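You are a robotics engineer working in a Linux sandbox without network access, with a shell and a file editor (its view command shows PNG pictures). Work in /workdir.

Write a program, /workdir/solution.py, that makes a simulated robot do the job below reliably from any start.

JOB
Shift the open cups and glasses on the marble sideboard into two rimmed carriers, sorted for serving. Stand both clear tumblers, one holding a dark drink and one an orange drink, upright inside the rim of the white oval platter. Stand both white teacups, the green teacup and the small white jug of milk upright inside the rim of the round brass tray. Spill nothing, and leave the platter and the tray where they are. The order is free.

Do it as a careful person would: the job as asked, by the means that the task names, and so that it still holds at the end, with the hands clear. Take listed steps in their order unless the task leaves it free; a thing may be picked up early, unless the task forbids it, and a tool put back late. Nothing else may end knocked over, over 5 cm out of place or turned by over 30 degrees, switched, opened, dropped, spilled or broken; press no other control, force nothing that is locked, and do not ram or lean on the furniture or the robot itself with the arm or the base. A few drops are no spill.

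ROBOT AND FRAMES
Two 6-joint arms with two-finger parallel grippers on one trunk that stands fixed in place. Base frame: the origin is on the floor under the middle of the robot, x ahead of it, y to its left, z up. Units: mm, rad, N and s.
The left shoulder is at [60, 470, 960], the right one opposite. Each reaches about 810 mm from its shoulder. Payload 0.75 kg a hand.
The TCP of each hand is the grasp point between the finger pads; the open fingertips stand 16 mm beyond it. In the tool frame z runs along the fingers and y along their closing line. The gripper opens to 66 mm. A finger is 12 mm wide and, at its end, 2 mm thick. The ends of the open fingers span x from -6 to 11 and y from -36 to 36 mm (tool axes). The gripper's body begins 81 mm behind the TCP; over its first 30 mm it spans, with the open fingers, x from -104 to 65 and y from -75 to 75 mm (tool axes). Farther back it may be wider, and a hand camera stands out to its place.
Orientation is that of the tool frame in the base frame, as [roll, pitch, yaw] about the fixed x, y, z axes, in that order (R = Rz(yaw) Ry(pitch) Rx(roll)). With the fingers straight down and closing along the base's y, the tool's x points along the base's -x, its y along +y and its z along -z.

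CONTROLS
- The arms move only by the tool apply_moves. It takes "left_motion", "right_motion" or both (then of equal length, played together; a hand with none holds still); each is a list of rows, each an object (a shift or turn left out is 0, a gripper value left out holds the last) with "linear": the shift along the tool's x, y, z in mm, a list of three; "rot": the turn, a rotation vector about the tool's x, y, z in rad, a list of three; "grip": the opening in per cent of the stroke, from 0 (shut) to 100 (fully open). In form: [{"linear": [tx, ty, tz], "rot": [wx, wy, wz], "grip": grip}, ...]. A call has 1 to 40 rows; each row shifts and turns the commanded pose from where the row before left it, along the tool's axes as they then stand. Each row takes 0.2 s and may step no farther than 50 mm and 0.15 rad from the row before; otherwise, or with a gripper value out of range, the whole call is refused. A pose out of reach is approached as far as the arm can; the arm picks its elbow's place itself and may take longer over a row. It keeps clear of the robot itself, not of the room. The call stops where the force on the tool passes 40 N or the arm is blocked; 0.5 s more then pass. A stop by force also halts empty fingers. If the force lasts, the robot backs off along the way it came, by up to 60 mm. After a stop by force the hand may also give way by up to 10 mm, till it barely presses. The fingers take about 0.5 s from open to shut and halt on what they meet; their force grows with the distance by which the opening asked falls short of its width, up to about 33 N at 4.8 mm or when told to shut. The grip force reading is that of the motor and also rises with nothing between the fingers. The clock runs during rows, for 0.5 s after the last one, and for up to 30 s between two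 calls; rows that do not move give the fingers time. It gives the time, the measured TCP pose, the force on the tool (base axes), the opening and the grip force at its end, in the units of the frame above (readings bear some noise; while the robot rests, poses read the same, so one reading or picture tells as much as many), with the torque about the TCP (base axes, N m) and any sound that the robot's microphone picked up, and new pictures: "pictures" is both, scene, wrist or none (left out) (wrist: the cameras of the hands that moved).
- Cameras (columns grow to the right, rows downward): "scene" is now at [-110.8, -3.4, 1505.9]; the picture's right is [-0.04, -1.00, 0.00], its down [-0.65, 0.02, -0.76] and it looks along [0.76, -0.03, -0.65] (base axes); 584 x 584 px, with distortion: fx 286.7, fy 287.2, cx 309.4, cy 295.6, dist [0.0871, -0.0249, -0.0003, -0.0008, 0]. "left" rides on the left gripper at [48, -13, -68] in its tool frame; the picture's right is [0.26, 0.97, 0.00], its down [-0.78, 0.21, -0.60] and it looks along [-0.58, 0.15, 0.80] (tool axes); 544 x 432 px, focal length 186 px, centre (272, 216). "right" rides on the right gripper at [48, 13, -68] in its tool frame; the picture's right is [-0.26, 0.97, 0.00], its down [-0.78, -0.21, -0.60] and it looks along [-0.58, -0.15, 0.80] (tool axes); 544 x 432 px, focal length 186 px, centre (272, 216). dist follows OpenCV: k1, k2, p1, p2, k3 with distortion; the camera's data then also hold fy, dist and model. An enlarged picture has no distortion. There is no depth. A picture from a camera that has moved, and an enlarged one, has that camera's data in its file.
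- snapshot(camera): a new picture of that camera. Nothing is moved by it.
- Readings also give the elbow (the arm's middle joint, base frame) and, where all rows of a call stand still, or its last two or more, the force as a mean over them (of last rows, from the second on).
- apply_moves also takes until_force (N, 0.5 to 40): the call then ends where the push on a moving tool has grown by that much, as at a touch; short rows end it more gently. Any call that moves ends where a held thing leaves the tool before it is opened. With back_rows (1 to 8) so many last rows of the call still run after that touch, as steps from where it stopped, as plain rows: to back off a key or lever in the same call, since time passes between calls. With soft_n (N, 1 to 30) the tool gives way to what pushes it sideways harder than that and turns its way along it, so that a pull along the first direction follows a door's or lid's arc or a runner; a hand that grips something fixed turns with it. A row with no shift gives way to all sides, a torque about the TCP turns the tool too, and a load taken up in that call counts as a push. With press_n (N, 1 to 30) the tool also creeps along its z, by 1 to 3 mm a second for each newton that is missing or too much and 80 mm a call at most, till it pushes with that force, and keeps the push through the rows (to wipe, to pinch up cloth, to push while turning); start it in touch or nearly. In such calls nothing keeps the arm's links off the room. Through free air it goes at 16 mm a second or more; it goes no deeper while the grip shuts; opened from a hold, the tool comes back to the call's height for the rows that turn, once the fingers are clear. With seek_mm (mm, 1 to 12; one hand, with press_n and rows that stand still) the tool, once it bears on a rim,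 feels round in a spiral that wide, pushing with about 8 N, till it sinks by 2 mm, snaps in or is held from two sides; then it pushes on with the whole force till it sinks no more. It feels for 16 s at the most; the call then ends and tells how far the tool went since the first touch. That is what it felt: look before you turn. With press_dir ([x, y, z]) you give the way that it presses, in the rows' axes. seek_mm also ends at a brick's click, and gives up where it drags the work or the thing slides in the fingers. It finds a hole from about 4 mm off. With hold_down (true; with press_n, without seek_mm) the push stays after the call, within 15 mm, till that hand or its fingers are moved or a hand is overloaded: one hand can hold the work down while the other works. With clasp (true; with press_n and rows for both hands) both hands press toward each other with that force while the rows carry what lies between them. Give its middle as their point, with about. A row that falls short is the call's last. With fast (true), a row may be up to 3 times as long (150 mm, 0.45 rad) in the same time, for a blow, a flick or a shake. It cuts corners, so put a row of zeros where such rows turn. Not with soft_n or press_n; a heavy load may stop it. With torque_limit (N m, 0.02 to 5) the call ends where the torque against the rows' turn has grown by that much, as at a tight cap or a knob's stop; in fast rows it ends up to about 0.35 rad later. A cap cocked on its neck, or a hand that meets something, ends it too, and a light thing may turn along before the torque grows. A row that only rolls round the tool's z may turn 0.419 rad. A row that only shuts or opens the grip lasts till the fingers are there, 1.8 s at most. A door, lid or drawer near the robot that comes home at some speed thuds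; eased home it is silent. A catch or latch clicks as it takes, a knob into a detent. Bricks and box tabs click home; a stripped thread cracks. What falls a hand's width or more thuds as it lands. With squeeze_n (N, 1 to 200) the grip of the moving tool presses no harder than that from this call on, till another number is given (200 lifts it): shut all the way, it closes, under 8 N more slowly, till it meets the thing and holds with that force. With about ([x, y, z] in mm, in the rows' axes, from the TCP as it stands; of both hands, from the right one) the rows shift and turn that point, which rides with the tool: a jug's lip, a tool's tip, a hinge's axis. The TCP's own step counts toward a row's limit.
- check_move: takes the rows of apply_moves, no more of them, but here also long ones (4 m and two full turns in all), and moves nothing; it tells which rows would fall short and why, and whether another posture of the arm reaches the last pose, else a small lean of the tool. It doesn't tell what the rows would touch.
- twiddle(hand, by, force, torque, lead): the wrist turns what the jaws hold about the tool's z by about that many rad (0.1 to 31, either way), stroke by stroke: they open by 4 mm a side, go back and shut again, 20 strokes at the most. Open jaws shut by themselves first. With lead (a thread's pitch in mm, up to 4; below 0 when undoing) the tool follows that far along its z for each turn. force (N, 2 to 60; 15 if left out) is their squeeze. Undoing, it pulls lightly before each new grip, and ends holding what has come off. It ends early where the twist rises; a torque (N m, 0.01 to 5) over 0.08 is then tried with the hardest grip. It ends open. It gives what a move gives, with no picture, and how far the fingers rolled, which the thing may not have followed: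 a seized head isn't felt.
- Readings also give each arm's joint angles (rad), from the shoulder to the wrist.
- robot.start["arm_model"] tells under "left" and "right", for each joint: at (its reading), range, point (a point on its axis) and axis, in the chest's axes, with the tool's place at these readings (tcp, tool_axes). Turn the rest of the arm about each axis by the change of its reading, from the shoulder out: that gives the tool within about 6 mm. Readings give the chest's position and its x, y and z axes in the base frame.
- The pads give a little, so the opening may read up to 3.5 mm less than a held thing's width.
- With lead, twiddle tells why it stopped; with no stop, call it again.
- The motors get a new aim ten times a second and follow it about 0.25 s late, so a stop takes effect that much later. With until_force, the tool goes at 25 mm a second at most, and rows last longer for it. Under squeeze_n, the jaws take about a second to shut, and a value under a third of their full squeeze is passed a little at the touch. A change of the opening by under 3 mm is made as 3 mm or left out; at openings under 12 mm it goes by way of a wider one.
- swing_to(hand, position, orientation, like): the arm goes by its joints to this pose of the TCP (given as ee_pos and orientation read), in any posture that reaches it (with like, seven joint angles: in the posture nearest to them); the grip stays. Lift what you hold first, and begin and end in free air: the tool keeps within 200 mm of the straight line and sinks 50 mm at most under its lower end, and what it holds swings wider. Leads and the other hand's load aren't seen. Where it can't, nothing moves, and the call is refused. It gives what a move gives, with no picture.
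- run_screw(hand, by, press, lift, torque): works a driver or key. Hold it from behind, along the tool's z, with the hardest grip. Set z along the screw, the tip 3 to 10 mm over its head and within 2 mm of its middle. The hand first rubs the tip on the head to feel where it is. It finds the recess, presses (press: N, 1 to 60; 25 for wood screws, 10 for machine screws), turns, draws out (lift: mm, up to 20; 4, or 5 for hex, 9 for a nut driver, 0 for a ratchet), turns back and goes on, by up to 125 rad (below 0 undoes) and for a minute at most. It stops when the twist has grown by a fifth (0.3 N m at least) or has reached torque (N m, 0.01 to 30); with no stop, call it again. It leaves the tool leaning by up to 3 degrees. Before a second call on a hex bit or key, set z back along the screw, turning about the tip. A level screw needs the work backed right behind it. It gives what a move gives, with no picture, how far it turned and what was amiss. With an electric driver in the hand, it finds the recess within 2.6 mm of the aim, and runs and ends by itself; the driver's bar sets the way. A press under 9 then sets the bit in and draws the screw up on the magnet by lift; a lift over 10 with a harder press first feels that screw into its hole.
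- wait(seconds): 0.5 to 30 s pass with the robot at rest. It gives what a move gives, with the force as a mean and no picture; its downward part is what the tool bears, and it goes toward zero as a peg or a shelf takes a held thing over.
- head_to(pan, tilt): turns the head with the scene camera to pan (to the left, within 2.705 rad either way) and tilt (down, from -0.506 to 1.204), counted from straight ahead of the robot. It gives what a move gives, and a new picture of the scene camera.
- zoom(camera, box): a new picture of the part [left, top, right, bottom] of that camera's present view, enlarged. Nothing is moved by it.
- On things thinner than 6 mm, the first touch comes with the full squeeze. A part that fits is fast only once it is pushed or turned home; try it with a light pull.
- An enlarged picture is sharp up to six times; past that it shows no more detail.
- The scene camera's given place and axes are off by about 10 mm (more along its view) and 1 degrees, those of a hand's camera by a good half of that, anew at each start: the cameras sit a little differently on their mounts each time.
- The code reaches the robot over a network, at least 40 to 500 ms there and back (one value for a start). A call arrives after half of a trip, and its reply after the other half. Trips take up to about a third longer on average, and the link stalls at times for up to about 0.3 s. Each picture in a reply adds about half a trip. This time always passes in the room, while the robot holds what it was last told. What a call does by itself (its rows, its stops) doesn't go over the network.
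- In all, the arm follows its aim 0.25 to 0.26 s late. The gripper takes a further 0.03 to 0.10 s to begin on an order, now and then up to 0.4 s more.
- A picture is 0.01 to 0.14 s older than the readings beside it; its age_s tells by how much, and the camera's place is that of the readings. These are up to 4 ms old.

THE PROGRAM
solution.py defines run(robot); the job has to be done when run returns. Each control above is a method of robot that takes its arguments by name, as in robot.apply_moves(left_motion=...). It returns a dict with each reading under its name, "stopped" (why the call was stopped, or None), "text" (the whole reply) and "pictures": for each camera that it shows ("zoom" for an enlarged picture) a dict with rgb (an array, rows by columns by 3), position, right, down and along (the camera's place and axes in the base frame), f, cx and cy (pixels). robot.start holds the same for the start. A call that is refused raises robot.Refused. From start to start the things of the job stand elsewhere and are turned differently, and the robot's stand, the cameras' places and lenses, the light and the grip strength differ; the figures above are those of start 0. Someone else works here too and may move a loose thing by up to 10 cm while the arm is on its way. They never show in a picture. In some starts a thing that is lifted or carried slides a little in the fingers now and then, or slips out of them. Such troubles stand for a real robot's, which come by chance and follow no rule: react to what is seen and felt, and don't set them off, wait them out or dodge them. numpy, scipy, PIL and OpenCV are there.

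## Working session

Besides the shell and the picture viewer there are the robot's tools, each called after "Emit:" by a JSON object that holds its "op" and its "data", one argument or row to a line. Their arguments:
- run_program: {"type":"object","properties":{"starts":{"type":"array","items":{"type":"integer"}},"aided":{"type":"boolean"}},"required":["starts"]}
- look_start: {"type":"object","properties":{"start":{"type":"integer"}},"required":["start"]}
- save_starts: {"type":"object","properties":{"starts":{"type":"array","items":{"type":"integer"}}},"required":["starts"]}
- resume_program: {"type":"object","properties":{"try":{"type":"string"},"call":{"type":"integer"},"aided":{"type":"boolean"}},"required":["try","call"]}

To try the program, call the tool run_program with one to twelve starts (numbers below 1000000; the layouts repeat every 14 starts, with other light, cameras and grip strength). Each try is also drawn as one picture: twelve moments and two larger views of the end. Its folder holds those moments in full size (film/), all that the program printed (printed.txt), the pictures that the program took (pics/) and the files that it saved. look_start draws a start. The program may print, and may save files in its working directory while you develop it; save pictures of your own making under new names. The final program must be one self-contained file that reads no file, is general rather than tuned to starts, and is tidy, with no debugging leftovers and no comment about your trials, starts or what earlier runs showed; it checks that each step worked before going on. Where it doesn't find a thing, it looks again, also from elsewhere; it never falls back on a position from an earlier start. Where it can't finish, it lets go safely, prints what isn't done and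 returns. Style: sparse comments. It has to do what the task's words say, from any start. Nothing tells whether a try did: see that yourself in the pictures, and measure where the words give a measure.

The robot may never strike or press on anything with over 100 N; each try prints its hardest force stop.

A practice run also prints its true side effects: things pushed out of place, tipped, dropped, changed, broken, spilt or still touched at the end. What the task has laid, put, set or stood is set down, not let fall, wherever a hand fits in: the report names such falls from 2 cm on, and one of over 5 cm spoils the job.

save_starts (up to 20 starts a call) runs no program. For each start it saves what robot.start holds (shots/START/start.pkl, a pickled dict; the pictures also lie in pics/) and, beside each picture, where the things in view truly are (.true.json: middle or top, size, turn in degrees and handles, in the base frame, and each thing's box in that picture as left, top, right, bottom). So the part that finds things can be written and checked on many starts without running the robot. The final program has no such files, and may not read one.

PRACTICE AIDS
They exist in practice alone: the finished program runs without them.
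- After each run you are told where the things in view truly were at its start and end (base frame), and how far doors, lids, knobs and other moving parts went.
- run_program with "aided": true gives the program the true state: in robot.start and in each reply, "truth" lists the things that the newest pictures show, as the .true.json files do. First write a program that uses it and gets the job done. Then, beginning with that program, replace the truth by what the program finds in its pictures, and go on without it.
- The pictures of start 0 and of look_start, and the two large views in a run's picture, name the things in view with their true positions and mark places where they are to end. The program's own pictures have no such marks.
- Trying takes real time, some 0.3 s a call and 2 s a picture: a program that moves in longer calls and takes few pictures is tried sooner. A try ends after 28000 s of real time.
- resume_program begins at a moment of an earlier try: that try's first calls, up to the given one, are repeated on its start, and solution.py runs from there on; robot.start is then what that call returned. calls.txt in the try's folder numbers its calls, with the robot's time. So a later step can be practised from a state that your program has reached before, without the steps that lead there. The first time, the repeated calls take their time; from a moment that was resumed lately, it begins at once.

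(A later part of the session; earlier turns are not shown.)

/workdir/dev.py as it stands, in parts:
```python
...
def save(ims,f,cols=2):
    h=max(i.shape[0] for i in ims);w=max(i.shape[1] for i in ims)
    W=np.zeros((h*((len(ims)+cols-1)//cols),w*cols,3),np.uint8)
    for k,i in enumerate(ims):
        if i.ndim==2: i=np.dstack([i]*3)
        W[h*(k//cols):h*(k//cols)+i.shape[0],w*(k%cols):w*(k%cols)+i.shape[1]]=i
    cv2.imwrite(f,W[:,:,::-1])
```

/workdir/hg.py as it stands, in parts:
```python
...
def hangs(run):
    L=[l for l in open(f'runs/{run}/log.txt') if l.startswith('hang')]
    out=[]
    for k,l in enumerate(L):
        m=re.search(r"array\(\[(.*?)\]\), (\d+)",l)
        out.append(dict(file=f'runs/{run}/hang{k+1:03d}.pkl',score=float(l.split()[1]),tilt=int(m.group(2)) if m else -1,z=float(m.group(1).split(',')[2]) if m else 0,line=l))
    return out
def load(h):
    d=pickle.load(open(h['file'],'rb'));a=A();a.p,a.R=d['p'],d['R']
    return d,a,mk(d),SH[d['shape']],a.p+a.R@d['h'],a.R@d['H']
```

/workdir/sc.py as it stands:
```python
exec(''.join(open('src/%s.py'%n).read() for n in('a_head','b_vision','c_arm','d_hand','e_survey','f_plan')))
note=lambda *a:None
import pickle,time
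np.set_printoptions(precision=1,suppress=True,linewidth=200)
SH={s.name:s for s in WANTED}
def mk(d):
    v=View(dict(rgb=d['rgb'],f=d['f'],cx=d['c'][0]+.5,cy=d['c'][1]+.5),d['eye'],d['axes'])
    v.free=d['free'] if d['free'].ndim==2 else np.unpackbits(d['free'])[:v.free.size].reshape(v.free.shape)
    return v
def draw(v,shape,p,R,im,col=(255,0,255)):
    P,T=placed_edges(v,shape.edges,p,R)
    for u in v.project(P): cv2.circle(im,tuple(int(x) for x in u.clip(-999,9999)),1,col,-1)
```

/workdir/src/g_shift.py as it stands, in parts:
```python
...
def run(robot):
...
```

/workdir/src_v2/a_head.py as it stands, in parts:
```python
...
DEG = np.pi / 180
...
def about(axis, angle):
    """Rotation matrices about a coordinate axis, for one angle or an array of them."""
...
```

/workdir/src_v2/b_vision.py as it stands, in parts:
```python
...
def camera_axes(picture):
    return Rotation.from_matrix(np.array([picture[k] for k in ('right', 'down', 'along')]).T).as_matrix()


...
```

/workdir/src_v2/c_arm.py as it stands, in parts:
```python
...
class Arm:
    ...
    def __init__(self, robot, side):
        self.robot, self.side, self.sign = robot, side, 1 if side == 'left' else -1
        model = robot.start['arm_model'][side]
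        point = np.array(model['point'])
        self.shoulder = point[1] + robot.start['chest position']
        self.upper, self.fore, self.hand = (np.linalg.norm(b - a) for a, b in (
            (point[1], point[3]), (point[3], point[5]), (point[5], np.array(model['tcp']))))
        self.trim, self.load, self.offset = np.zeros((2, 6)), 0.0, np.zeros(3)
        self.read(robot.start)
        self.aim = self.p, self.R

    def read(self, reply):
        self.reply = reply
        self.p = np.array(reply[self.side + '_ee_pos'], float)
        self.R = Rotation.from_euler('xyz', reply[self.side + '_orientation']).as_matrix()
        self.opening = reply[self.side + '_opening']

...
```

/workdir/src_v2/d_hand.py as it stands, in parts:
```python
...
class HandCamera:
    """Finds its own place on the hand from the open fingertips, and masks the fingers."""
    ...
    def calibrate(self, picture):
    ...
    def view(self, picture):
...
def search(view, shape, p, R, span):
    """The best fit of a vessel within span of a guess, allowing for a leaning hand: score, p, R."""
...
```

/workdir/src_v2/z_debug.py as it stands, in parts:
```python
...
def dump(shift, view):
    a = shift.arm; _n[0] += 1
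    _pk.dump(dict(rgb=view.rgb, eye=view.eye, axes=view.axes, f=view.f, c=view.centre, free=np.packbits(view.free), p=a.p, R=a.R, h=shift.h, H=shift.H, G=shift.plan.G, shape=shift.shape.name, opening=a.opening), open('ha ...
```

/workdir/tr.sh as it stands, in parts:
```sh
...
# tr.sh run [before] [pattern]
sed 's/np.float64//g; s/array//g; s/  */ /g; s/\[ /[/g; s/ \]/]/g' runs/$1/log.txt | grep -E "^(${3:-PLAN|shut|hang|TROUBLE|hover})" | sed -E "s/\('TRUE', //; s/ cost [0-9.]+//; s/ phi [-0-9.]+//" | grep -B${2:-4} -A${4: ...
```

```bash
cd /workdir && for s in 0 4; do echo == $s; sed 's/np.float64//g; s/array//g; s/  */ /g; s/\[ /[/g; s/ \]/]/g' runs/015_start$s/log.txt | grep -E "^(STAGE|PLAN|shut|fetch|TROUBLE|hover|sight|miss)" | sed -E "s/\('TRUE', //; s/ vs expected.*lean/ lean/" | awk '/^PLAN/{p=($0 ~ /tilt -/)} p||/^STAGE/' | cut -c1-150; grep SURVEY runs/015_start$s/log.txt | tail -1; done
```

```text
== 0
STAGE teacup inf 26.14
STAGE milk jug 19.65 23.33
PLAN left milk jug [427.8 573.3 930.] -> [527.6 503.4 942.] cost 0 tilt -47.03 phi -80.05 top 12.00
hover 0.78 off [1.1 -0.9 -12.2] lean [1.7 2.7 1.6]
sight [7. 8.5] [1. 0.3 4.] [-0.2 -0.6 -1.8]
sight [7.4 9.2] [0.6 -0.2 -0.6] [0.2 -0.4 0.7]
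miss [-4.6 1.4 3.5]
sight [7.1 9.1] [0.6 0.5 -0.3] [0.3 0. -0.1]
miss [-4.7 1.6 3.]
sight [7.3 8.7] [-0.4 -0.4 0.4] [-0. 0. -0.7]
miss [-4.8 1.4 2.6]
shut 10.50 33.40
fetch 5.20 ([439.1, 557.8, 945.5]), 17)
fetch 5.20 ([540.8, 490. , 940.5]), 17)
STAGE tumbler 12.32 97.00
PLAN right tumbler [590.6 -470.6 930.] -> [662.9 -448.1 942.] cost 0 tilt -40.09 phi 148.20 top 12.00
hover 0.87 off [-2.2 -6. 4.7] lean [3.7 0.7 0.]
sight [9.4 0.] [0.1 -1.2 -0.6] [0.7 0.1 0.]
sight [7.4 0.] [0.2 -1.1 -1.3] [0.3 0.5 -0.]
miss [-1.6 2.2 -1.]
shut 6.50 33.00
fetch 5.80 ([585., -475., 937.]), 8)
fetch 5.50 ([659., -451., 941.]), 9)
PLAN right tumbler [666.9 -435.4 930.] -> [588.1 -449.3 945.] cost 76.49 tilt -40.09 phi -128.20 top 15.00
hover 0.93 off [1.7 -8.1 -6.5] lean [2.9 -3.4 -0.]
sight [6.8 7.3] [-1.1 -1.2 1.4] [0.1 1.2 -0.]
sight [6.7 8.9] [0.1 -1.7 0.2] [-0.3 0.2 -0.]
miss [0.1 1.6 0.6]
shut 7.00 32.70
TROUBLE the right arm was stopped: stopped in row 5 (right hand): the held thing left the tool; the commanded pose is now the measured one
PLAN right tumbler [658.2 -431. 930.] -> [579.4 -444.9 945.] cost 70.40 tilt -40.09 phi 148.20 top 15.00
hover 0.87 off [-1.8 -8.3 4.6] lean [3.4 0.9 0.]
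sight [9.1 0.] [-0.5 -0.9 -1.1] [0.7 0.4 0.]
sight [7.4 0.] [1.6 0.2 -1.] [0.9 -0.3 -0.]
miss [-0.1 0.8 0.3]
shut 5.50 32.50
fetch 4.50 ([639., -444., 941.]), 5)
fetch 4.50 ([576., -456., 941.]), 5)
SURVEY [('brass tray', [515.0, 97.0, 930.0], 0, 1.0), ('platter', [535.0, -202.0, 930.0], 0, 1.0), ('wide urn', [644.0, 422.0, 930.0], 0, 1.0), ('tall urn', [766.0, -416.0, 930.0], 0, 1.0), ('teacup', [531.0, 197.0, 933.0], 40, 0.84), ('tumbler', [487.0, -203.0, 936.0], 0, 0.79), ('teacup', [515.0, 6.0, 933.0], 170, 0.78), ('teacup', [604.0, 96.0, 933.0], 40, 0.72), ('tumbler', [592.0, -203.0, 936.0], 0, 0.66), ('milk jug', [531.0, 474.0, 930.0], -115, 0.65)]
== 4
STAGE teacup inf 44.78
STAGE milk jug 19.14 63.05
PLAN left milk jug [487.6 660.8 930.] -> [543.5 613.6 942.] cost 0 tilt -47.03 phi -89.95 top 12.00
hover 0.72 off [1.6 -5.6 3.3] lean [-0.3 -2.8 -1.7]
sight [7. 8.9] [-2.1 2.9 -0.4] [-0.2 0.7 0.]
sight [7.8 8.7] [-0.5 0.8 -0.] [-0.1 -0.2 0.1]
miss [-4.8 -1.6 1.4]
sight [8.1 8.9] [0.1 0.4 -0.1] [-0.2 -0.5 0.2]
miss [-4.9 -1.4 1.3]
sight [7.1 8.6] [0.1 0.6 0.3] [-0.3 -0.3 0.2]
miss [-4.5 -1.3 1.6]
shut 9.90 23.90
fetch 6.10 ([493.3, 659.2, 937.5]), 13)
fetch 6.10 ([549.3, 612.2, 930.5]), 12)
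STAGE tumbler 13.06 58.55
PLAN right tumbler [567.2 -324.4 930.] -> [668. -326.1 942.] cost 0 tilt -40.09 phi 148.20 top 12.00
hover 0.92 off [-10.8 -3.4 -5.2] lean [-2.7 0.6 0.]
sight [5.3 0.] [-0.4 1.1 1.1] [1.1 -0.5 0.]
TROUBLE the tumbler is not seen under the fingers
STAGE tumbler 16.93 58.55
PLAN right tumbler [567.9 -324.7 930.] -> [668. -326.3 942.] cost 0 tilt -40.09 phi 148.20 top 12.00
hover 0.90 off [-7. -1.3 -4.3] lean [-2.1 -3.3 -0.]
sight [7.7 0.] [-3.1 0.3 0.6] [-0.6 1.9 -0.]
sight [7.1 0.] [-1.9 1.6 1.1] [0.1 1.1 -0.]
miss [1.7 -1.2 -1.]
shut 7.00 23.90
fetch 5.80 ([554., -320., 936.]), 9)
fetch 5.40 ([653., -322., 938.]), 10)
PLAN right tumbler [673.1 -316.6 930.] -> [594.3 -302.7 945.] cost 75.05 tilt -40.09 phi 148.20 top 15.00
hover 0.93 off [-4.2 -0.1 -4.6] lean [-1.2 -4.7 0.]
sight [8.8 0.] [-1.2 0.5 2.] [-0.7 0.3 0.]
sight [8.9 0.] [-4.9 1.5 1.7] [0.3 2.5 -0.]
miss [1.6 -1.5 -2.1]
shut 7.80 24.20
fetch 7.00 ([644., -313., 944.]), 9)
fetch 7.00 ([581., -300., 940.]), 9)
SURVEY [('brass tray', [530.0, 194.0, 930.0], 0, 1.0), ('platter', [547.0, -105.0, 930.0], 0, 1.0), ('wide urn', [652.0, 522.0, 930.0], 0, 1.0), ('tall urn', [776.0, -328.0, 930.0], 0, 1.0), ('teacup', [483.0, 112.0, 933.0], 20, 0.92), ('tumbler', [499.0, -102.0, 936.0], 0, 0.9), ('tumbler', [604.0, -113.0, 936.0], 0, 0.73), ('teacup', [582.0, 287.0, 933.0], 25, 0.7), ('teacup', [623.0, 151.0, 933.0], -125, 0.68), ('milk jug', [566.0, 623.0, 930.0], -165, 0.57)]
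```

```bash
cd /workdir && for s in 10 7; do echo == $s; sed 's/np.float64//g; s/array//g; s/  */ /g; s/\[ /[/g; s/ \]/]/g' runs/015_start$s/log.txt | grep -E "^(STAGE|PLAN|shut|fetch|TROUBLE|hover|sight|miss)" | sed -E "s/\('TRUE', //; s/ vs expected.*lean/ lean/" | awk '/^PLAN/{p=($0 ~ /tilt -/)} p||/^STAGE|^TROUBLE|^PLAN/' | cut -c1-150; grep SURVEY runs/015_start$s/log.txt | tail -1; done
```

```text
== 10
STAGE teacup inf 27.00
STAGE milk jug 19.86 65.79
PLAN left milk jug [474.8 593.3 930.] -> [530. 546.2 942.] cost 0 tilt -47.03 phi 109.95 top 12.00
hover 0.51 off [13. 1.1 -18.] lean [0.7 1.4 -0.1]
sight [3.9 2.] [-1.6 0.5 0.4] [-0. 0.1 0.3]
TROUBLE the milk jug is not seen under the fingers
STAGE milk jug 23.82 64.32
PLAN left milk jug [474.1 592.5 930.] -> [529.5 545.7 942.] cost 0 tilt -47.03 phi 109.95 top 12.00
hover 0.69 off [13.3 3.9 5.5] lean [-1.4 -0.3 -0.6]
sight [5.9 6.6] [1.3 1.3 -2.4] [-0.5 -0.2 -0.1]
sight [5.4 3.] [2.2 1.1 1.] [-0.2 -0.4 1.3]
miss [-6. -0. 1.3]
sight [5.6 7.] [-0.2 1.7 -0.5] [0.1 0.6 -0.4]
miss [-5. -0.3 1.8]
sight [6.4 1.7] [0.5 1.7 1.2] [-0.1 -0.3 0.1]
miss [-6.4 -0.4 -0.5]
shut 10.90 32.90
fetch 5.80 ([484.2, 591.6, 936.5]), 14)
fetch 5.80 ([543.5, 546.5, 931.5]), 14)
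STAGE tumbler 12.38 92.00
PLAN right tumbler [599.8 -445. 930.] -> [650.6 -420.7 942.] cost 0 tilt -40.09 phi 158.20 top 12.00
hover 0.91 off [11.3 2.2 4.4] lean [4.6 1.8 0.]
sight [9.5 0.] [0.4 -1.1 -0.8] [0.5 0.7 0.]
sight [7.6 0.] [0.7 -1.3 -1.2] [-0.1 0.6 -0.]
miss [-1.4 1.9 -0.2]
shut 6.50 33.00
fetch 6.10 ([609., -446., 941.]), 2)
fetch 6.10 ([661., -423., 943.]), 3)
PLAN right tumbler [380.5 -339.4 930.] -> [572. -163.3 951.] cost 15.08 tilt 33.12 phi -89.53 top 39.00
PLAN left teacup [396.5 368.2 930.] -> [597.1 112.1 948.] cost 15.64 tilt 40.37 phi 118.91 top 39.00
TROUBLE the teacup is not seen where it was
PLAN left teacup [428.6 437.1 930.] -> [596.9 112.2 948.] cost 16.22 tilt 40.37 phi 128.91 top 39.00
PLAN left teacup [517.5 369. 930.] -> [534. 226.9 948.] cost 19.04 tilt 47.29 phi 80.95 top 39.00
PLAN right teacup [444.3 -537.8 930.] -> [480.5 44.7 948.] cost 20.20 tilt 47.29 phi -70.95 top 39.00
TROUBLE the teacup is not seen under the fingers
PLAN right teacup [444.2 -537.8 930.] -> [480.7 44.9 948.] cost 18.86 tilt 40.37 phi -128.91 top 39.00
TROUBLE the teacup is not seen under the fingers
PLAN right teacup [444. -537.7 930.] -> [480.5 44.8 948.] cost 23.80 tilt 47.29 phi -100.95 top 39.00
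PLAN right tumbler [646.4 -417.3 930.] -> [571.2 -444.7 945.] cost 68.88 tilt -40.09 phi -128.20 top 15.00
hover 0.83 off [16.6 -4.3 -10.3] lean [2.6 -2. 0.]
sight [5.1 7.7] [4.6 -1.3 0.4] [-0.6 -2.1 0.]
sight [5.6 9.] [3.6 0.3 -1.3] [2. -2.2 -0.]
miss [-4.9 3.2 6.5]
sight [5.8 4.2] [3. -1.5 -0.2] [-0.2 -0.7 -0.]
miss [-5. 3.7 6.3]
sight [6.9 8.8] [6.1 1.6 -0.8] [2.4 -3.6 -0.]
miss [-7.1 4.8 10.8]
shut 8.20 32.80
fetch 6.80 ([646., -420., 947.]), 9)
fetch 6.80 ([584., -444., 944.]), 9)
PLAN right tumbler [575.3 -440.6 930.] -> [470. -161.9 951.] cost 41.07 tilt 26.16 phi -126.77 top 39.00
TROUBLE the tumbler has slid in the fingers
PLAN right tumbler [482.4 -338.5 930.] -> [467.7 -161.8 951.] cost 39.49 tilt 26.16 phi -86.77 top 39.00
SURVEY [('brass tray', [505.0, 137.0, 930.0], 0, 1.0), ('platter', [521.0, -163.0, 930.0], -1, 1.0), ('wide urn', [638.0, 454.0, 930.0], 0, 1.0), ('tall urn', [748.0, -374.0, 930.0], 0, 1.0), ('teacup', [491.0, 45.0, 933.0], 45, 0.85), ('tumbler', [480.0, -165.0, 936.0], 0, 0.82), ('teacup', [525.0, 224.0, 933.0], -5, 0.8), ('teacup', [593.0, 107.0, 933.0], 55, 0.71), ('tumbler', [580.0, -163.0, 936.0], 0, 0.68), ('milk jug', [535.0, 522.0, 930.0], 65, 0.64)]
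== 7
STAGE teacup inf 4.05
STAGE milk jug 22.68 37.50
PLAN left milk jug [350.3 607.3 930.] -> [422. 567.2 942.] cost 0 tilt -47.03 phi -70.05 top 12.00
hover 0.71 off [-11.5 16.4 -10.2] lean [2.1 3.5 -2.2]
sight [6.8 9.1] [0.5 -0.6 0.8] [0.6 0.3 -0.6]
TROUBLE the left arm was stopped: stopped in row 4 (left hand): the force on the tool passed its limit at 40 N (the readings are from after the stop);
STAGE milk jug 26.40 37.42
PLAN left milk jug [350.4 607. 930.] -> [422. 567.1 942.] cost 0 tilt -47.03 phi -129.95 top 12.00
hover 0.46 off [-22.5 18.8 -27.1] lean [-1.3 -0.7 -0.1]
TROUBLE the milk jug is not seen where it was
STAGE milk jug 26.69 37.43
PLAN left milk jug [350.6 607.4 930.] -> [422.1 567.3 942.] cost 0 tilt -47.03 phi -70.05 top 12.00
hover 0.76 off [-11.3 14.5 -8.7] lean [1.5 2.6 -0.2]
sight [6.5 10.] [1.9 1. 1.5] [0.9 -1.1 0.3]
sight [6.8 10.] [0.6 -0.1 -0.4] [0.4 -0.1 -2.]
miss [-4.7 0.4 3.1]
sight [7. 10.] [0.2 0.5 -0.] [-0.3 0.2 -1.]
miss [-5.1 0.4 1.8]
TROUBLE the left arm was stopped: stopped in row 3 (left hand): the force on the tool passed its limit at 40 N (the readings are from after the stop);
STAGE milk jug 30.40 37.59
PLAN left milk jug [350.6 607.5 930.] -> [422.1 567.4 942.] cost 0 tilt -47.03 phi -129.95 top 12.00
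hover 0.45 off [-23.4 17.9 -27.] lean [-1.5 -0.4 -1.1]
TROUBLE the milk jug is not seen where it was
STAGE milk jug 30.71 37.59
PLAN left milk jug [350.7 607.8 930.] -> [422.2 567.6 942.] cost 0 tilt -47.03 phi -70.05 top 12.00
hover 0.82 off [-11.5 14.5 -11.] lean [2.8 2.2 -0.5]
sight [6.4 10.] [2. 1.3 3.6] [0.3 -0.8 -1.9]
sight [6.7 10.] [0.7 -0.5 0.1] [-0.6 0.1 -1.2]
miss [-5.2 0.2 1.4]
sight [8. 9.8] [-0. 0.5 -0.2] [-0.5 0.4 -0.8]
miss [-5.5 0.3 0.5]
sight [6.6 9.1] [-0.3 1.5 -0.] [0.3 -0.1 2.8]
miss [-2.8 1.8 1.8]
shut 11.00 33.00
fetch 7.50 ([347.9, 623.8, 943.5]), 10)
fetch 7.50 ([422.9, 583.8, 938.5]), 11)
STAGE tumbler 11.97 48.66
PLAN right tumbler [499.7 -324.8 930.] -> [544.4 -328.7 942.] cost 0 tilt -40.09 phi -138.20 top 12.00
hover 0.75 off [4.7 10.6 -9.4] lean [1.1 1.7 0.]
sight [6. 8.4] [1.2 -2. 2.] [-1.4 0.4 -0.]
sight [5.8 8.8] [0.2 -0.8 0.9] [0.1 0.1 -0.]
miss [1.6 0.6 0.2]
shut 6.20 32.90
fetch 6.10 ([507., -315., 941.]), 3)
fetch 6.10 ([551., -319., 940.]), 3)
PLAN left teacup [307.6 414.3 930.] -> [516.9 144.6 948.] cost 12.86 tilt 26.64 phi 121.57 top 39.00
PLAN right tumbler [286. -341. 930.] -> [477.3 -122.5 951.] cost 13.30 tilt 26.16 phi -76.77 top 39.00
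PLAN right teacup [300.5 -521.5 930.] -> [390.9 96.3 948.] cost 18.54 tilt 40.37 phi -71.09 top 39.00
PLAN left teacup [427.8 414.1 930.] -> [468.2 269.9 948.] cost 19.12 tilt 47.29 phi 90.95 top 39.00
PLAN right tumbler [540.7 -325.7 930.] -> [460.7 -325.7 945.] cost 66.66 tilt -40.09 phi -148.20 top 15.00
hover 0.69 off [13. 12.1 -7.3] lean [2.1 -1.9 0.]
sight [6.8 7.3] [-0.3 -0.8 -1.3] [-0.5 1.1 -0.]
sight [6.2 7.3] [-0.3 -2.2 1.4] [-0.1 -0.1 -0.]
miss [1.7 0.7 0.4]
shut 7.40 33.00
fetch 7.40 ([532., -313., 945.]), 5)
fetch 7.40 ([471., -312., 946.]), 6)
PLAN right tumbler [462.3 -319. 930.] -> [375.3 -121.1 951.] cost 39.97 tilt 26.16 phi 146.77 top 39.00
PLAN left milk jug [419.7 557.2 930.] -> [350.4 597.2 945.] cost 104.77 tilt -47.03 phi -129.95 top 15.00
hover 0.76 off [-9.2 20.6 -4.4] lean [4.1 1.6 -1.]
sight [5. 8.9] [2.6 -3.8 -3.5] [-0.2 0. 0.5]
sight [6.3 9.2] [2.2 -2.1 0.6] [-0.1 -0.3 0.6]
miss [-5.2 2.9 4.4]
sight [6.7 8.9] [0.4 0.4 0.] [1.1 -0.6 -1.3]
miss [-5.4 2.9 3.]
sight [7. 9.2] [-0.3 -0.6 0.9] [-0.2 -0.6 -1.1]
miss [-5. 0.5 2.]
shut 7.80 32.80
fetch 5.80 ([409. , 587. , 938.5]), 10)
fetch 5.80 ([352. , 614. , 932.5]), 10)
PLAN left milk jug [358. 601. 930.] -> [347.6 230.6 948.] cost 81.86 tilt 33.05 phi -107.60 top 39.00
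SURVEY [('brass tray', [430.0, 183.0, 930.0], 0, 1.0), ('platter', [428.0, -122.0, 930.0], -1, 1.0), ('wide urn', [546.0, 498.0, 930.0], 0, 1.0), ('tall urn', [652.0, -338.0, 930.0], 0, 1.0), ('teacup', [394.0, 96.0, 933.0], 10, 0.92), ('tumbler', [378.0, -123.0, 936.0], 0, 0.8), ('teacup', [520.0, 145.0, 933.0], 80, 0.79), ('milk jug', [351.0, 233.0, 933.0], -155, 0.79), ('tumbler', [476.0, -123.0, 936.0], 0, 0.72), ('teacup', [478.0, 276.0, 933.0], 25, 0.56)]
```

```bash
cd /workdir && sed 's/np.float64//g; s/array//g; s/  */ /g; s/\[ /[/g; s/ \]/]/g' runs/015_start10/log.txt | grep -A32 "PLAN right tumbler \[646.4" | grep -vE "^(check|down)" | sed -E 's/ dq.*way \[[^]]*\]//' | cut -c1-170; echo; sed 's/np.float64//g; s/array//g; s/  */ /g; s/\[ /[/g; s/ \]/]/g' runs/015_start10/log.txt | grep -E "^(PLAN|hover|sight|miss|TROUBLE|shut)" | grep -A22 "PLAN right teacup \[444.3" | cut -c1-150
```

```text
PLAN right tumbler [646.4 -417.3 930.] -> [571.2 -444.7 945.] cost 68.88 tilt -40.09 phi -128.20 top 15.00
follow right 0.00 miss [0.7 -2.4 -3.2] q [10.4 31.4 57.8 -26.6 59.7 -131.3] F [-20.3, -2.9, -9.5] 747.20
hover 0.83 off [16.6 -4.3 -10.3] vs expected [-14.1 5. -5.3] lean [2.6 -2. 0.]
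follow right 0.00 miss [0.5 -1.3 -0.4] q [8. 32.1 65.1 -26.1 49.3 -128.5] F [3.4, 0.7, 6.3] 755.10
sight [5.1 7.7] [4.6 -1.3 0.4] [-0.6 -2.1 0.]
follow right 0.00 miss [2. -0.6 5.1] q [8.2 32.4 70.5 -30.8 42.6 -122.9] F [11.9, 0.5, 11.2] 757.50
follow right 0.00 miss [2.5 -0.7 4.9] q [8.2 32.4 70.5 -30.8 42.6 -122.9] F [10.2, -0.3, 10.8] 758.80
follow right 0.00 miss [1.7 -0.7 4.9] q [8.2 32.4 70.5 -30.8 42.6 -122.9] F [14.8, 0.3, 13.7] 760.10
follow right 0.00 miss [0.7 -0.3 4.7] q [8.2 32.4 70.5 -30.8 42.6 -122.9] F [10.8, 0.8, 13.2] 761.40
sight [5.6 9.] [3.6 0.3 -1.3] [2. -2.2 -0.]
miss [-4.9 3.2 6.5]
follow right 0.00 miss [0.1 1.3 7.9] q [7.4 31.6 73.2 -30.7 38.3 -121.2] F [17.3, 4.2, 8.4] 763.40
follow right 0.00 miss [-0.4 0.6 8.3] q [7.4 31.6 73.2 -30.7 38.3 -121.2] F [-0.5, 0.7, 8.3] 764.90
follow right 0.00 miss [-0.1 0.6 8.3] q [7.4 31.6 73.2 -30.7 38.3 -121.2] F [-13.9, -1.1, 5.5] 766.50
follow right 0.00 miss [2.3 1.1 8.1] q [7.4 31.6 73.2 -30.7 38.3 -121.2] F [1.8, 1.6, 14.4] 768.00
sight [5.8 4.2] [3. -1.5 -0.2] [-0.2 -0.7 -0.]
miss [-5. 3.7 6.3]
follow right 0.00 miss [0.7 1.6 8.9] q [7.3 31.7 73.5 -31.7 37.4 -120.3] F [3.8, 2.4, 16.5] 770.00
follow right 0.00 miss [0.5 1.5 8.7] q [7.3 31.7 73.5 -31.7 37.4 -120.3] F [10.3, 4.4, 23.1] 771.50
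follow right 0.00 miss [0.4 1.5 8.8] q [7.3 31.7 73.5 -31.7 37.4 -120.3] F [9.7, 3.5, 22.4] 773.00
follow right 0.00 miss [-0. 1.6 8.7] q [7.3 31.7 73.5 -31.7 37.4 -120.3] F [-1.8, 1.5, 16.5] 774.50
sight [6.9 8.8] [6.1 1.6 -0.8] [2.4 -3.6 -0.]
miss [-7.1 4.8 10.8]
shut 8.20 32.80
follow right 0.36 miss [-3.4 -1.2 -13.3] q [6.8 27.2 76. -30.1 37.8 -122.2] F [21.2, 2.8, -4.4] 777.80
follow right 0.36 miss [-0.6 -1.7 -3.7] q [6.8 27.2 76. -30.1 37.8 -122.2] F [6.4, -0.4, -9.5] 779.50
follow right 0.36 miss [-0.4 0.4 -1.5] q [6.8 27.2 76. -30.1 37.8 -122.2] F [4.2, 0.2, -10.5] 780.80
fetch 6.80 ('TRUE', ([646., -420., 947.]), 9)
follow right 0.36 miss [-1.5 -1.1 -4.4] q [4.6 15.9 91.6 -31.2 32.9 -121.6] F [18.5, 2.4, -2.6] 782.80
fetch 6.80 ('TRUE', ([584., -444., 944.]), 9)
follow right 0.36 miss [-1.6 -0.3 -0.3] q [4.5 16.2 92.3 -31.5 32.7 -121.3] F [6.2, 2.2, 0.3] 784.40

PLAN right teacup [444.3 -537.8 930.] -> [480.5 44.7 948.] cost 20.20 tilt 47.29 phi -70.95 top 39.00
hover 0.82 off [9. -11.1 -8.6] vs expected [-13.4 -13.2 -8.1] lean [3.9 0.3 0.]
sight [3.3 3.3] [0.8 -2.1 2.6] [-0.6 0.3 0.2]
TROUBLE the teacup is not seen under the fingers
PLAN right teacup [444.2 -537.8 930.] -> [480.7 44.9 948.] cost 18.86 tilt 40.37 phi -128.91 top 39.00
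hover 0.52 off [33.5 1.9 5.] vs expected [24.5 13. 13.6] lean [5. -1.6 -0.]
sight [3.6 0.8] [-0.4 -0.7 -1.3] [0. 0.7 2.9]
TROUBLE the teacup is not seen under the fingers
PLAN right teacup [444. -537.7 930.] -> [480.5 44.8 948.] cost 23.80 tilt 47.29 phi -100.95 top 39.00
hover 0.80 off [6.6 -8. -8.] vs expected [-26.9 -9.9 -13.] lean [3.2 0.9 0.]
sight [7.1 7.1] [4.5 -4.8 1.5] [-1.4 -1.2 -0.4]
sight [9. 7.3] [-0.9 -1.5 1.5] [0.2 0.7 0.2]
miss [-3.2 -0.2 -1.2]
shut 5.80 33.30
PLAN right tumbler [646.4 -417.3 930.] -> [571.2 -444.7 945.] cost 68.88 tilt -40.09 phi -128.20 top 15.00
hover 0.83 off [16.6 -4.3 -10.3] vs expected [-14.1 5. -5.3] lean [2.6 -2. 0.]
sight [5.1 7.7] [4.6 -1.3 0.4] [-0.6 -2.1 0.]
sight [5.6 9.] [3.6 0.3 -1.3] [2. -2.2 -0.]
miss [-4.9 3.2 6.5]
sight [5.8 4.2] [3. -1.5 -0.2] [-0.2 -0.7 -0.]
miss [-5. 3.7 6.3]
sight [6.9 8.8] [6.1 1.6 -0.8] [2.4 -3.6 -0.]
miss [-7.1 4.8 10.8]
```

```bash
cd /workdir && grep -A14 "PLAN right teacup \[444.3" runs/015_start10/log.txt | grep -E "^(follow|hover|sight)" | sed -E 's/ q \[.*way \[[^]]*\]//' | cut -c1-130;  grep -A14 "PLAN right teacup \[ 444.[23]" runs/015_start10/log.txt | grep -E "^(follow|hover|sight)" | sed -E 's/ q \[.*way \[[^]]*\]//' | cut -c1-130; grep snapshot runs/015_start10/calls.txt | awk '$2>540 && $2<720' | tr '\n' ';'
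```

```text
follow right 0.00 miss [-0.1  0.4 -0.8] F [-11.9, -0.8, -2.9] 541.30
hover 0.82 off [  9.  -11.1  -8.6] vs expected [-13.4 -13.2  -8.1] lean [3.9 0.3 0. ]
follow right 0.00 miss [ 0.2  0.9 -1.1] F [0.9, 1.9, 5.9] 551.40
sight [3.3 3.3] [ 0.8 -2.1  2.6] [-0.6  0.3  0.2]
follow right 0.00 miss [ 0.3 -0.1 -1.3] F [0.3, -0.2, -10.9] 553.50
follow right 0.00 miss [ 0.5  0.1 -0.7] F [0.0, -2.0, -9.7] 555.40
follow right 0.00 miss [-1.1  1.9  2.5] F [2.7, -0.3, -1.2] 562.60
follow right 0.00 miss [-1.1  1.1 -0.9] F [-11.3, 6.0, -3.3] 594.90
hover 0.52 off [33.5  1.9  5. ] vs expected [24.5 13.  13.6] lean [ 5.  -1.6 -0. ]
follow right 0.00 miss [-0.1 -0.7 -0.6] F [-12.0, 4.7, -3.1] 605.10
sight [3.6 0.8] [-0.4 -0.7 -1.3] [0.  0.7 2.9]
follow right 0.00 miss [-2.  -0.1 -1.5] F [3.6, -3.3, 5.5] 611.50
323 541.5 s snapshot;333 551.6 s snapshot;350 595.2 s snapshot;360 605.3 s snapshot;375 651.7 s snapshot;386 663.3 s snapshot;388 665.8 s snapshot;391 669.0 s snapshot;392 669.4 s snapshot;394 673.9 s snapshot;395 674.3 s snapshot;397 675.2 s snapshot;401 681.9 s snapshot;402 682.3 s snapshot;404 683.1 s snapshot;410 690.1 s snapshot;411 690.6 s snapshot;413 691.4 s snapshot;415 693.2 s snapshot;416 693.7 s snapshot;419 696.4 s snapshot;421 697.6 s snapshot;
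```

```bash
cd /workdir && ls runs/015_start10/pics | grep -E "^(32[2-6]|33[2-6]|35[0-3]|36[0-3]|37[5-8]|38[6-9])_right.png"; python3 - <<'E'
from PIL import Image
import glob
fs=[f for n in (323,333,350,360,375,386) for f in (glob.glob(f'runs/015_start10/pics/{n+2:03d}_right.png')+glob.glob(f'runs/015_start10/pics/{n+1:03d}_right.png')+glob.glob(f'runs/015_start10/pics/{n:03d}_right.png'))[:1]]
print(fs)
m=Image.new('RGB',(3*400,2*330))
for i,f in enumerate(fs): m.paste(Image.open(f).crop((72,40,472,370)),(i//2*400,i%2*330))
m.save('/tmp/m.png')
E
```

```text
[]
```

View /tmp/m.png

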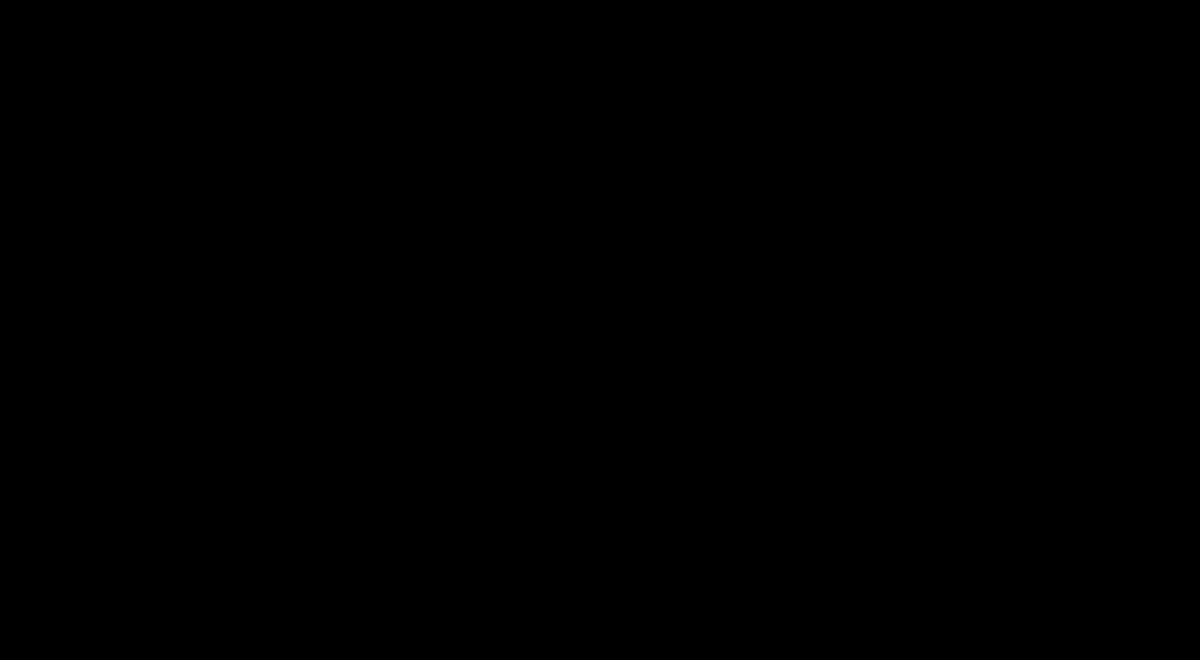

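```bash
cd /workdir && ls runs/015_start10/pics | grep -E "_(right|left).png" | tr '\n' ' '; grep -c . runs/015_start10/calls.txt; grep snapshot runs/015_start10/calls.txt | awk '{printf "%s ",$1}'
```

```text
000_left.png 000_right.png 028_left.png 033_left.png 052_left.png 057_left.png 063_left.png 069_left.png 075_left.png 079_left.png 082_left.png 085_left.png 087_left.png 109_right.png 116_right.png 118_right.png 124_right.png 126_right.png 129_right.png 131_right.png 133_right.png 136_right.png 157_right.png 163_right.png 165_right.png 168_right.png 169_right.png 171_right.png 172_right.png 175_right.png 178_right.png 179_right.png 181_right.png 182_right.png 183_right.png 186_right.png 188_right.png 190_right.png 210_left.png 226_left.png 236_left.png 240_left.png 243_left.png 244_left.png 246_left.png 247_left.png 249_left.png 254_left.png 255_left.png 258_left.png 262_left.png 263_left.png 266_left.png 267_left.png 268_left.png 271_left.png 273_left.png 275_left.png 296_left.png 305_left.png 309_left.png 313_left.png 314_left.png 316_left.png 317_left.png 320_left.png 321_left.png 322_left.png 325_left.png 327_left.png 329_left.png 347_right.png 357_right.png 374_right.png 384_right.png 399_right.png 410_right.png 412_right.png 415_right.png 416_right.png 418_right.png 419_right.png 421_right.png 425_right.png 426_right.png 428_right.png 434_right.png 435_right.png 437_right.png 439_right.png 440_right.png 443_right.png 445_right.png 465_right.png 471_right.png 476_right.png 481_right.png 486_right.png 491_right.png 493_right.png 496_right.png 498_right.png 500_right.png 502_right.png 504_right.png 506_right.png 526_right.png 534_right.png 539_right.png 543_right.png 544_right.png 546_right.png 547_right.png 550_right.png 552_right.png 570_right.png 581_right.png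 586_right.png 590_right.png 591_right.png 593_right.png 594_right.png 596_right.png 598_right.png 599_right.png 602_right.png 604_right.png 594
25 29 46 50 55 60 65 69 71 74 76 95 102 104 109 111 114 116 118 120 139 145 147 150 151 153 154 157 160 161 163 164 165 168 170 172 190 205 215 219 222 223 225 226 228 232 233 236 240 241 244 245 246 249 251 253 272 281 285 289 290 292 293 296 297 298 301 303 305 323 333 350 360 375 386 388 391 392 394 395 397 401 402 404 410 411 413 415 416 419 421 440 446 451 456 461 466 468 471 473 475 477 479 481 500 508 513 517 518 520 521 524 526 544 555 560 564 565 567 568 570 572 573 576 578 
```

```bash
cd /workdir && python3 - <<'E'
from PIL import Image
m=Image.new('RGB',(3*400,2*330))
for i,n in enumerate((347,357,374,384,399,410)): m.paste(Image.open(f'runs/015_start10/pics/{n}_right.png').crop((72,40,472,370)),(i//2*400,i%2*330))
m.save('/tmp/m.png')
E
```

```text
(no output)
```

View /tmp/m.png

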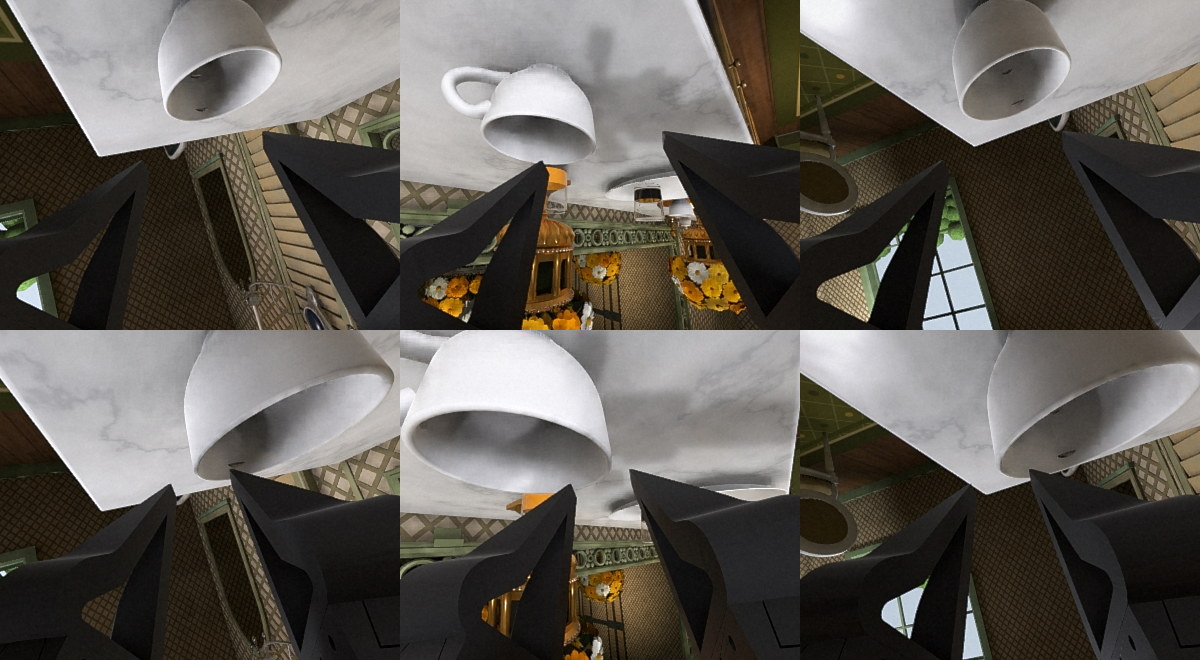

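```bash
cd /workdir && cat > hv.py <<'E'
exec(open('sc.py').read())
import re,glob,json,os
from PIL import Image
class A: pass
def pic(f):
    j=json.load(open(f[:-4]+'.json'));j['rgb']=np.array(Image.open(f).convert('RGB'));return j
def vec(s): return np.array([float(x) for x in s.split()])
def cases(run):
    L=[re.sub(r'np.float64|array','',l) for l in open(f'runs/{run}/log.txt')]
    fs=sorted((f for f in glob.glob(f'runs/{run}/pics/*_*.png') if re.search('_(left|right)',f) and '/000_' not in f),key=lambda f:int(os.path.basename(f).split('_')[0]))
    aided=any('TRUE' in l for l in L)
    k=0;out=[];cur=None
    for l in L:
        w=l.split()[0]
        if w=='SURVEY': sv=eval(l[7:])
        elif w=='PLAN':
            m=re.match(r'PLAN (\w+) ([a-z ]+) \[(.*?)\].*tilt (\S+)',l);p=vec(m.group(3))
            yaw=min(sv,key=lambda t:np.linalg.norm(np.array(t[1])-p))[2]
            cur=dict(run=run,side=m.group(1),shape=m.group(2),p=p,yaw=yaw*DEG,tilt=float(m.group(4)),sights=[])
        elif w=='hover':
            v=[vec(x) for x in re.findall(r'\[(.*?)\]',l)]
            cur.update(file=fs[k],score=float(l.split()[1]),off=v[0],exp=cur['p']+v[0]-v[1],lean=v[2]);out.append(cur);k+=1
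        elif w=='sight':
            v=[vec(x) for x in re.findall(r'\[(.*?)\]',l)]
            cur['sights'].append(dict(file=fs[k],ev=v[0]/10,d=v[1],rot=v[2]));k+=1
        elif w=='hang': k+=1+aided
        elif w in('steer','down','fetch'): k+=aided
        elif w=='scout': raise SystemExit(run+' has scouting')
    assert k==len(fs),(run,k,len(fs))
    return out
def cameras(run,C):
    cams={}
    for side in('left','right'):
        P=pic(f'runs/{run}/pics/000_{side}.png');s=1 if side=='left' else -1
        axes=camera_axes(dict(right=[.26*s,.97,0],down=[-.78,.21*s,-.6],along=[-.58,.15*s,.8]))
        st=pickle.load(open('shots/%s/start.pkl'%run.split('start')[1],'rb'))
        a=A();a.robot=A();a.robot.start=st;a.side=side;a.p=np.array(st[side+'_ee_pos']);a.R=Rotation.from_euler('xyz',st[side+'_orientation']).as_matrix()
        c=cams[side]=HandCamera(a)
        for h in [h for h in C if h['side']==side][:2]: c.calibrate(pic(h['file']))
    return cams
def view_of(c,f,opening):
    P=pic(f);a=c.arm;a.R=camera_axes(P)@c.axes.T;a.p=P['position']-a.R@c.given;a.opening=opening
    return c.view(P)
E
ls shots | tr '\n' ' '; cat > /tmp/t.py <<'E'
exec(open('hv.py').read())
for r in sorted(glob.glob('runs/01[45]_*')):
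    try: C=cases(r[5:]);print(r,len(C),sum(len(c['sights']) for c in C))
    except BaseException as e: print(r,e)
E
python3 - < /tmp/t.py
```

```text
0 1 10 11 12 13 2 3 4 5 6 7 8 9 runs/014_start32 6 13
runs/014_start36 014_start36 has scouting
runs/014_start40 6 12
runs/014_start44 7 14
runs/014_start45 6 12
runs/014_start47 7 16
runs/014_start49 8 14
runs/014_start51 6 12
runs/015_start0 9 21
runs/015_start10 13 25
runs/015_start4 10 19
runs/015_start7 14 28
```

```bash
cd /workdir && python3 - <<'E'
s=open('hv.py').read()
s=s.replace("        elif w=='scout': raise SystemExit(run+' has scouting')\n","        elif w=='scout':\n            k+=l.split()[1:3]!=last;last=l.split()[1:3]\n").replace("k=0;out=[]","k=0;last=None;out=[]")
s=s.replace("'shots/%s/start.pkl'%run.split('start')[1]","'shots/0/start.pkl'").replace("        c=cams[side]=HandCamera(a)\n","        c=cams[side]=HandCamera(a);c.backdrop=P['rgb'].mean(2)\n")
open('hv.py','w').write(s)
E
cat > /tmp/t.py <<'E'
exec(open('hv.py').read())
D=[]
for r in sorted(glob.glob('runs/01[45]_*')):
    C=cases(r[5:]);cams=cameras(r[5:],C)
    for h in C:
        c=cams[h['side']]
        def pk(f,o):
            v=view_of(c,f,o);return dict(rgb=v.rgb,eye=v.eye,axes=v.axes,f=v.f,c=v.centre,free=np.packbits(v.free),p=c.arm.p,R=c.arm.R)
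        h['view']=pk(h['file'],66)
        for s in h['sights']: s['view']=pk(s['file'],32)
        D.append(h)
pickle.dump(D,open('/tmp/hov.pkl','wb'));print(len(D))
for h in D[::9]:
    t0=time.time();sc,p,R=search(mk(h['view']),SH[h['shape']],h['exp'],about(2,h['yaw']),42)
    print(h['run'],h['shape'],'%.2f %.2f'%(h['score'],sc),p-h['p']-h['off'],'%.1fs'%(time.time()-t0))
print(sorted(round(h['score'],2) for h in D))
E
python3 - < /tmp/t.py
```

```text
102
014_start32 teacup 0.81 0.80 [ 0.1 -0.4  0.7] 1.1s
014_start36 teacup 0.73 0.72 [ 0.2 -0.8  0.1] 1.2s
014_start40 teacup 0.87 0.87 [-0.1 -1.5 -0.7] 1.2s
014_start44 tumbler 0.89 0.89 [-0.6 -0.3 -0.1] 1.0s
014_start47 tumbler 0.74 0.74 [ 0.3 -0.5  0. ] 1.1s
014_start49 teacup 0.68 0.68 [ 0.4 -1.7  0.3] 1.0s
014_start51 tumbler 0.88 0.88 [ 1.1 -0.2  0.3] 1.2s
015_start0 tumbler 0.87 0.86 [-0.1  0.2 -0.3] 1.0s
015_start10 teacup 0.82 0.82 [-0.7 -1.3 -0.6] 1.1s
015_start4 teacup 0.27 0.26 [-1.4 -2.4  0.6] 1.2s
015_start7 milk jug 0.76 0.76 [ 0.9  1.7 -0.2] 0.9s
015_start7 tumbler 0.80 0.80 [ 1.1  0.1 -0.1] 1.1s
[0.27, 0.28, 0.41, 0.45, 0.46, 0.51, 0.52, 0.58, 0.6, 0.68, 0.69, 0.69, 0.69, 0.69, 0.69, 0.69, 0.69, 0.7, 0.7, 0.71, 0.71, 0.71, 0.72, 0.72, 0.72, 0.72, 0.72, 0.73, 0.73, 0.73, 0.73, 0.73, 0.73, 0.74, 0.74, 0.75, 0.75, 0.76, 0.76, 0.76, 0.76, 0.77, 0.77, 0.77, 0.77, 0.78, 0.78, 0.79, 0.79, 0.79, 0.79, 0.79, 0.8, 0.8, 0.8, 0.8, 0.81, 0.81, 0.81, 0.81, 0.82, 0.82, 0.82, 0.82, 0.82, 0.82, 0.82, 0.82, 0.82, 0.83, 0.83, 0.83, 0.84, 0.84, 0.84, 0.85, 0.85, 0.85, 0.86, 0.86, 0.86, 0.87, 0.87, 0.87, 0.87, 0.88, 0.88, 0.88, 0.88, 0.88, 0.89, 0.89, 0.89, 0.89, 0.9, 0.91, 0.91, 0.92, 0.92, 0.93, 0.93, 0.93]
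```

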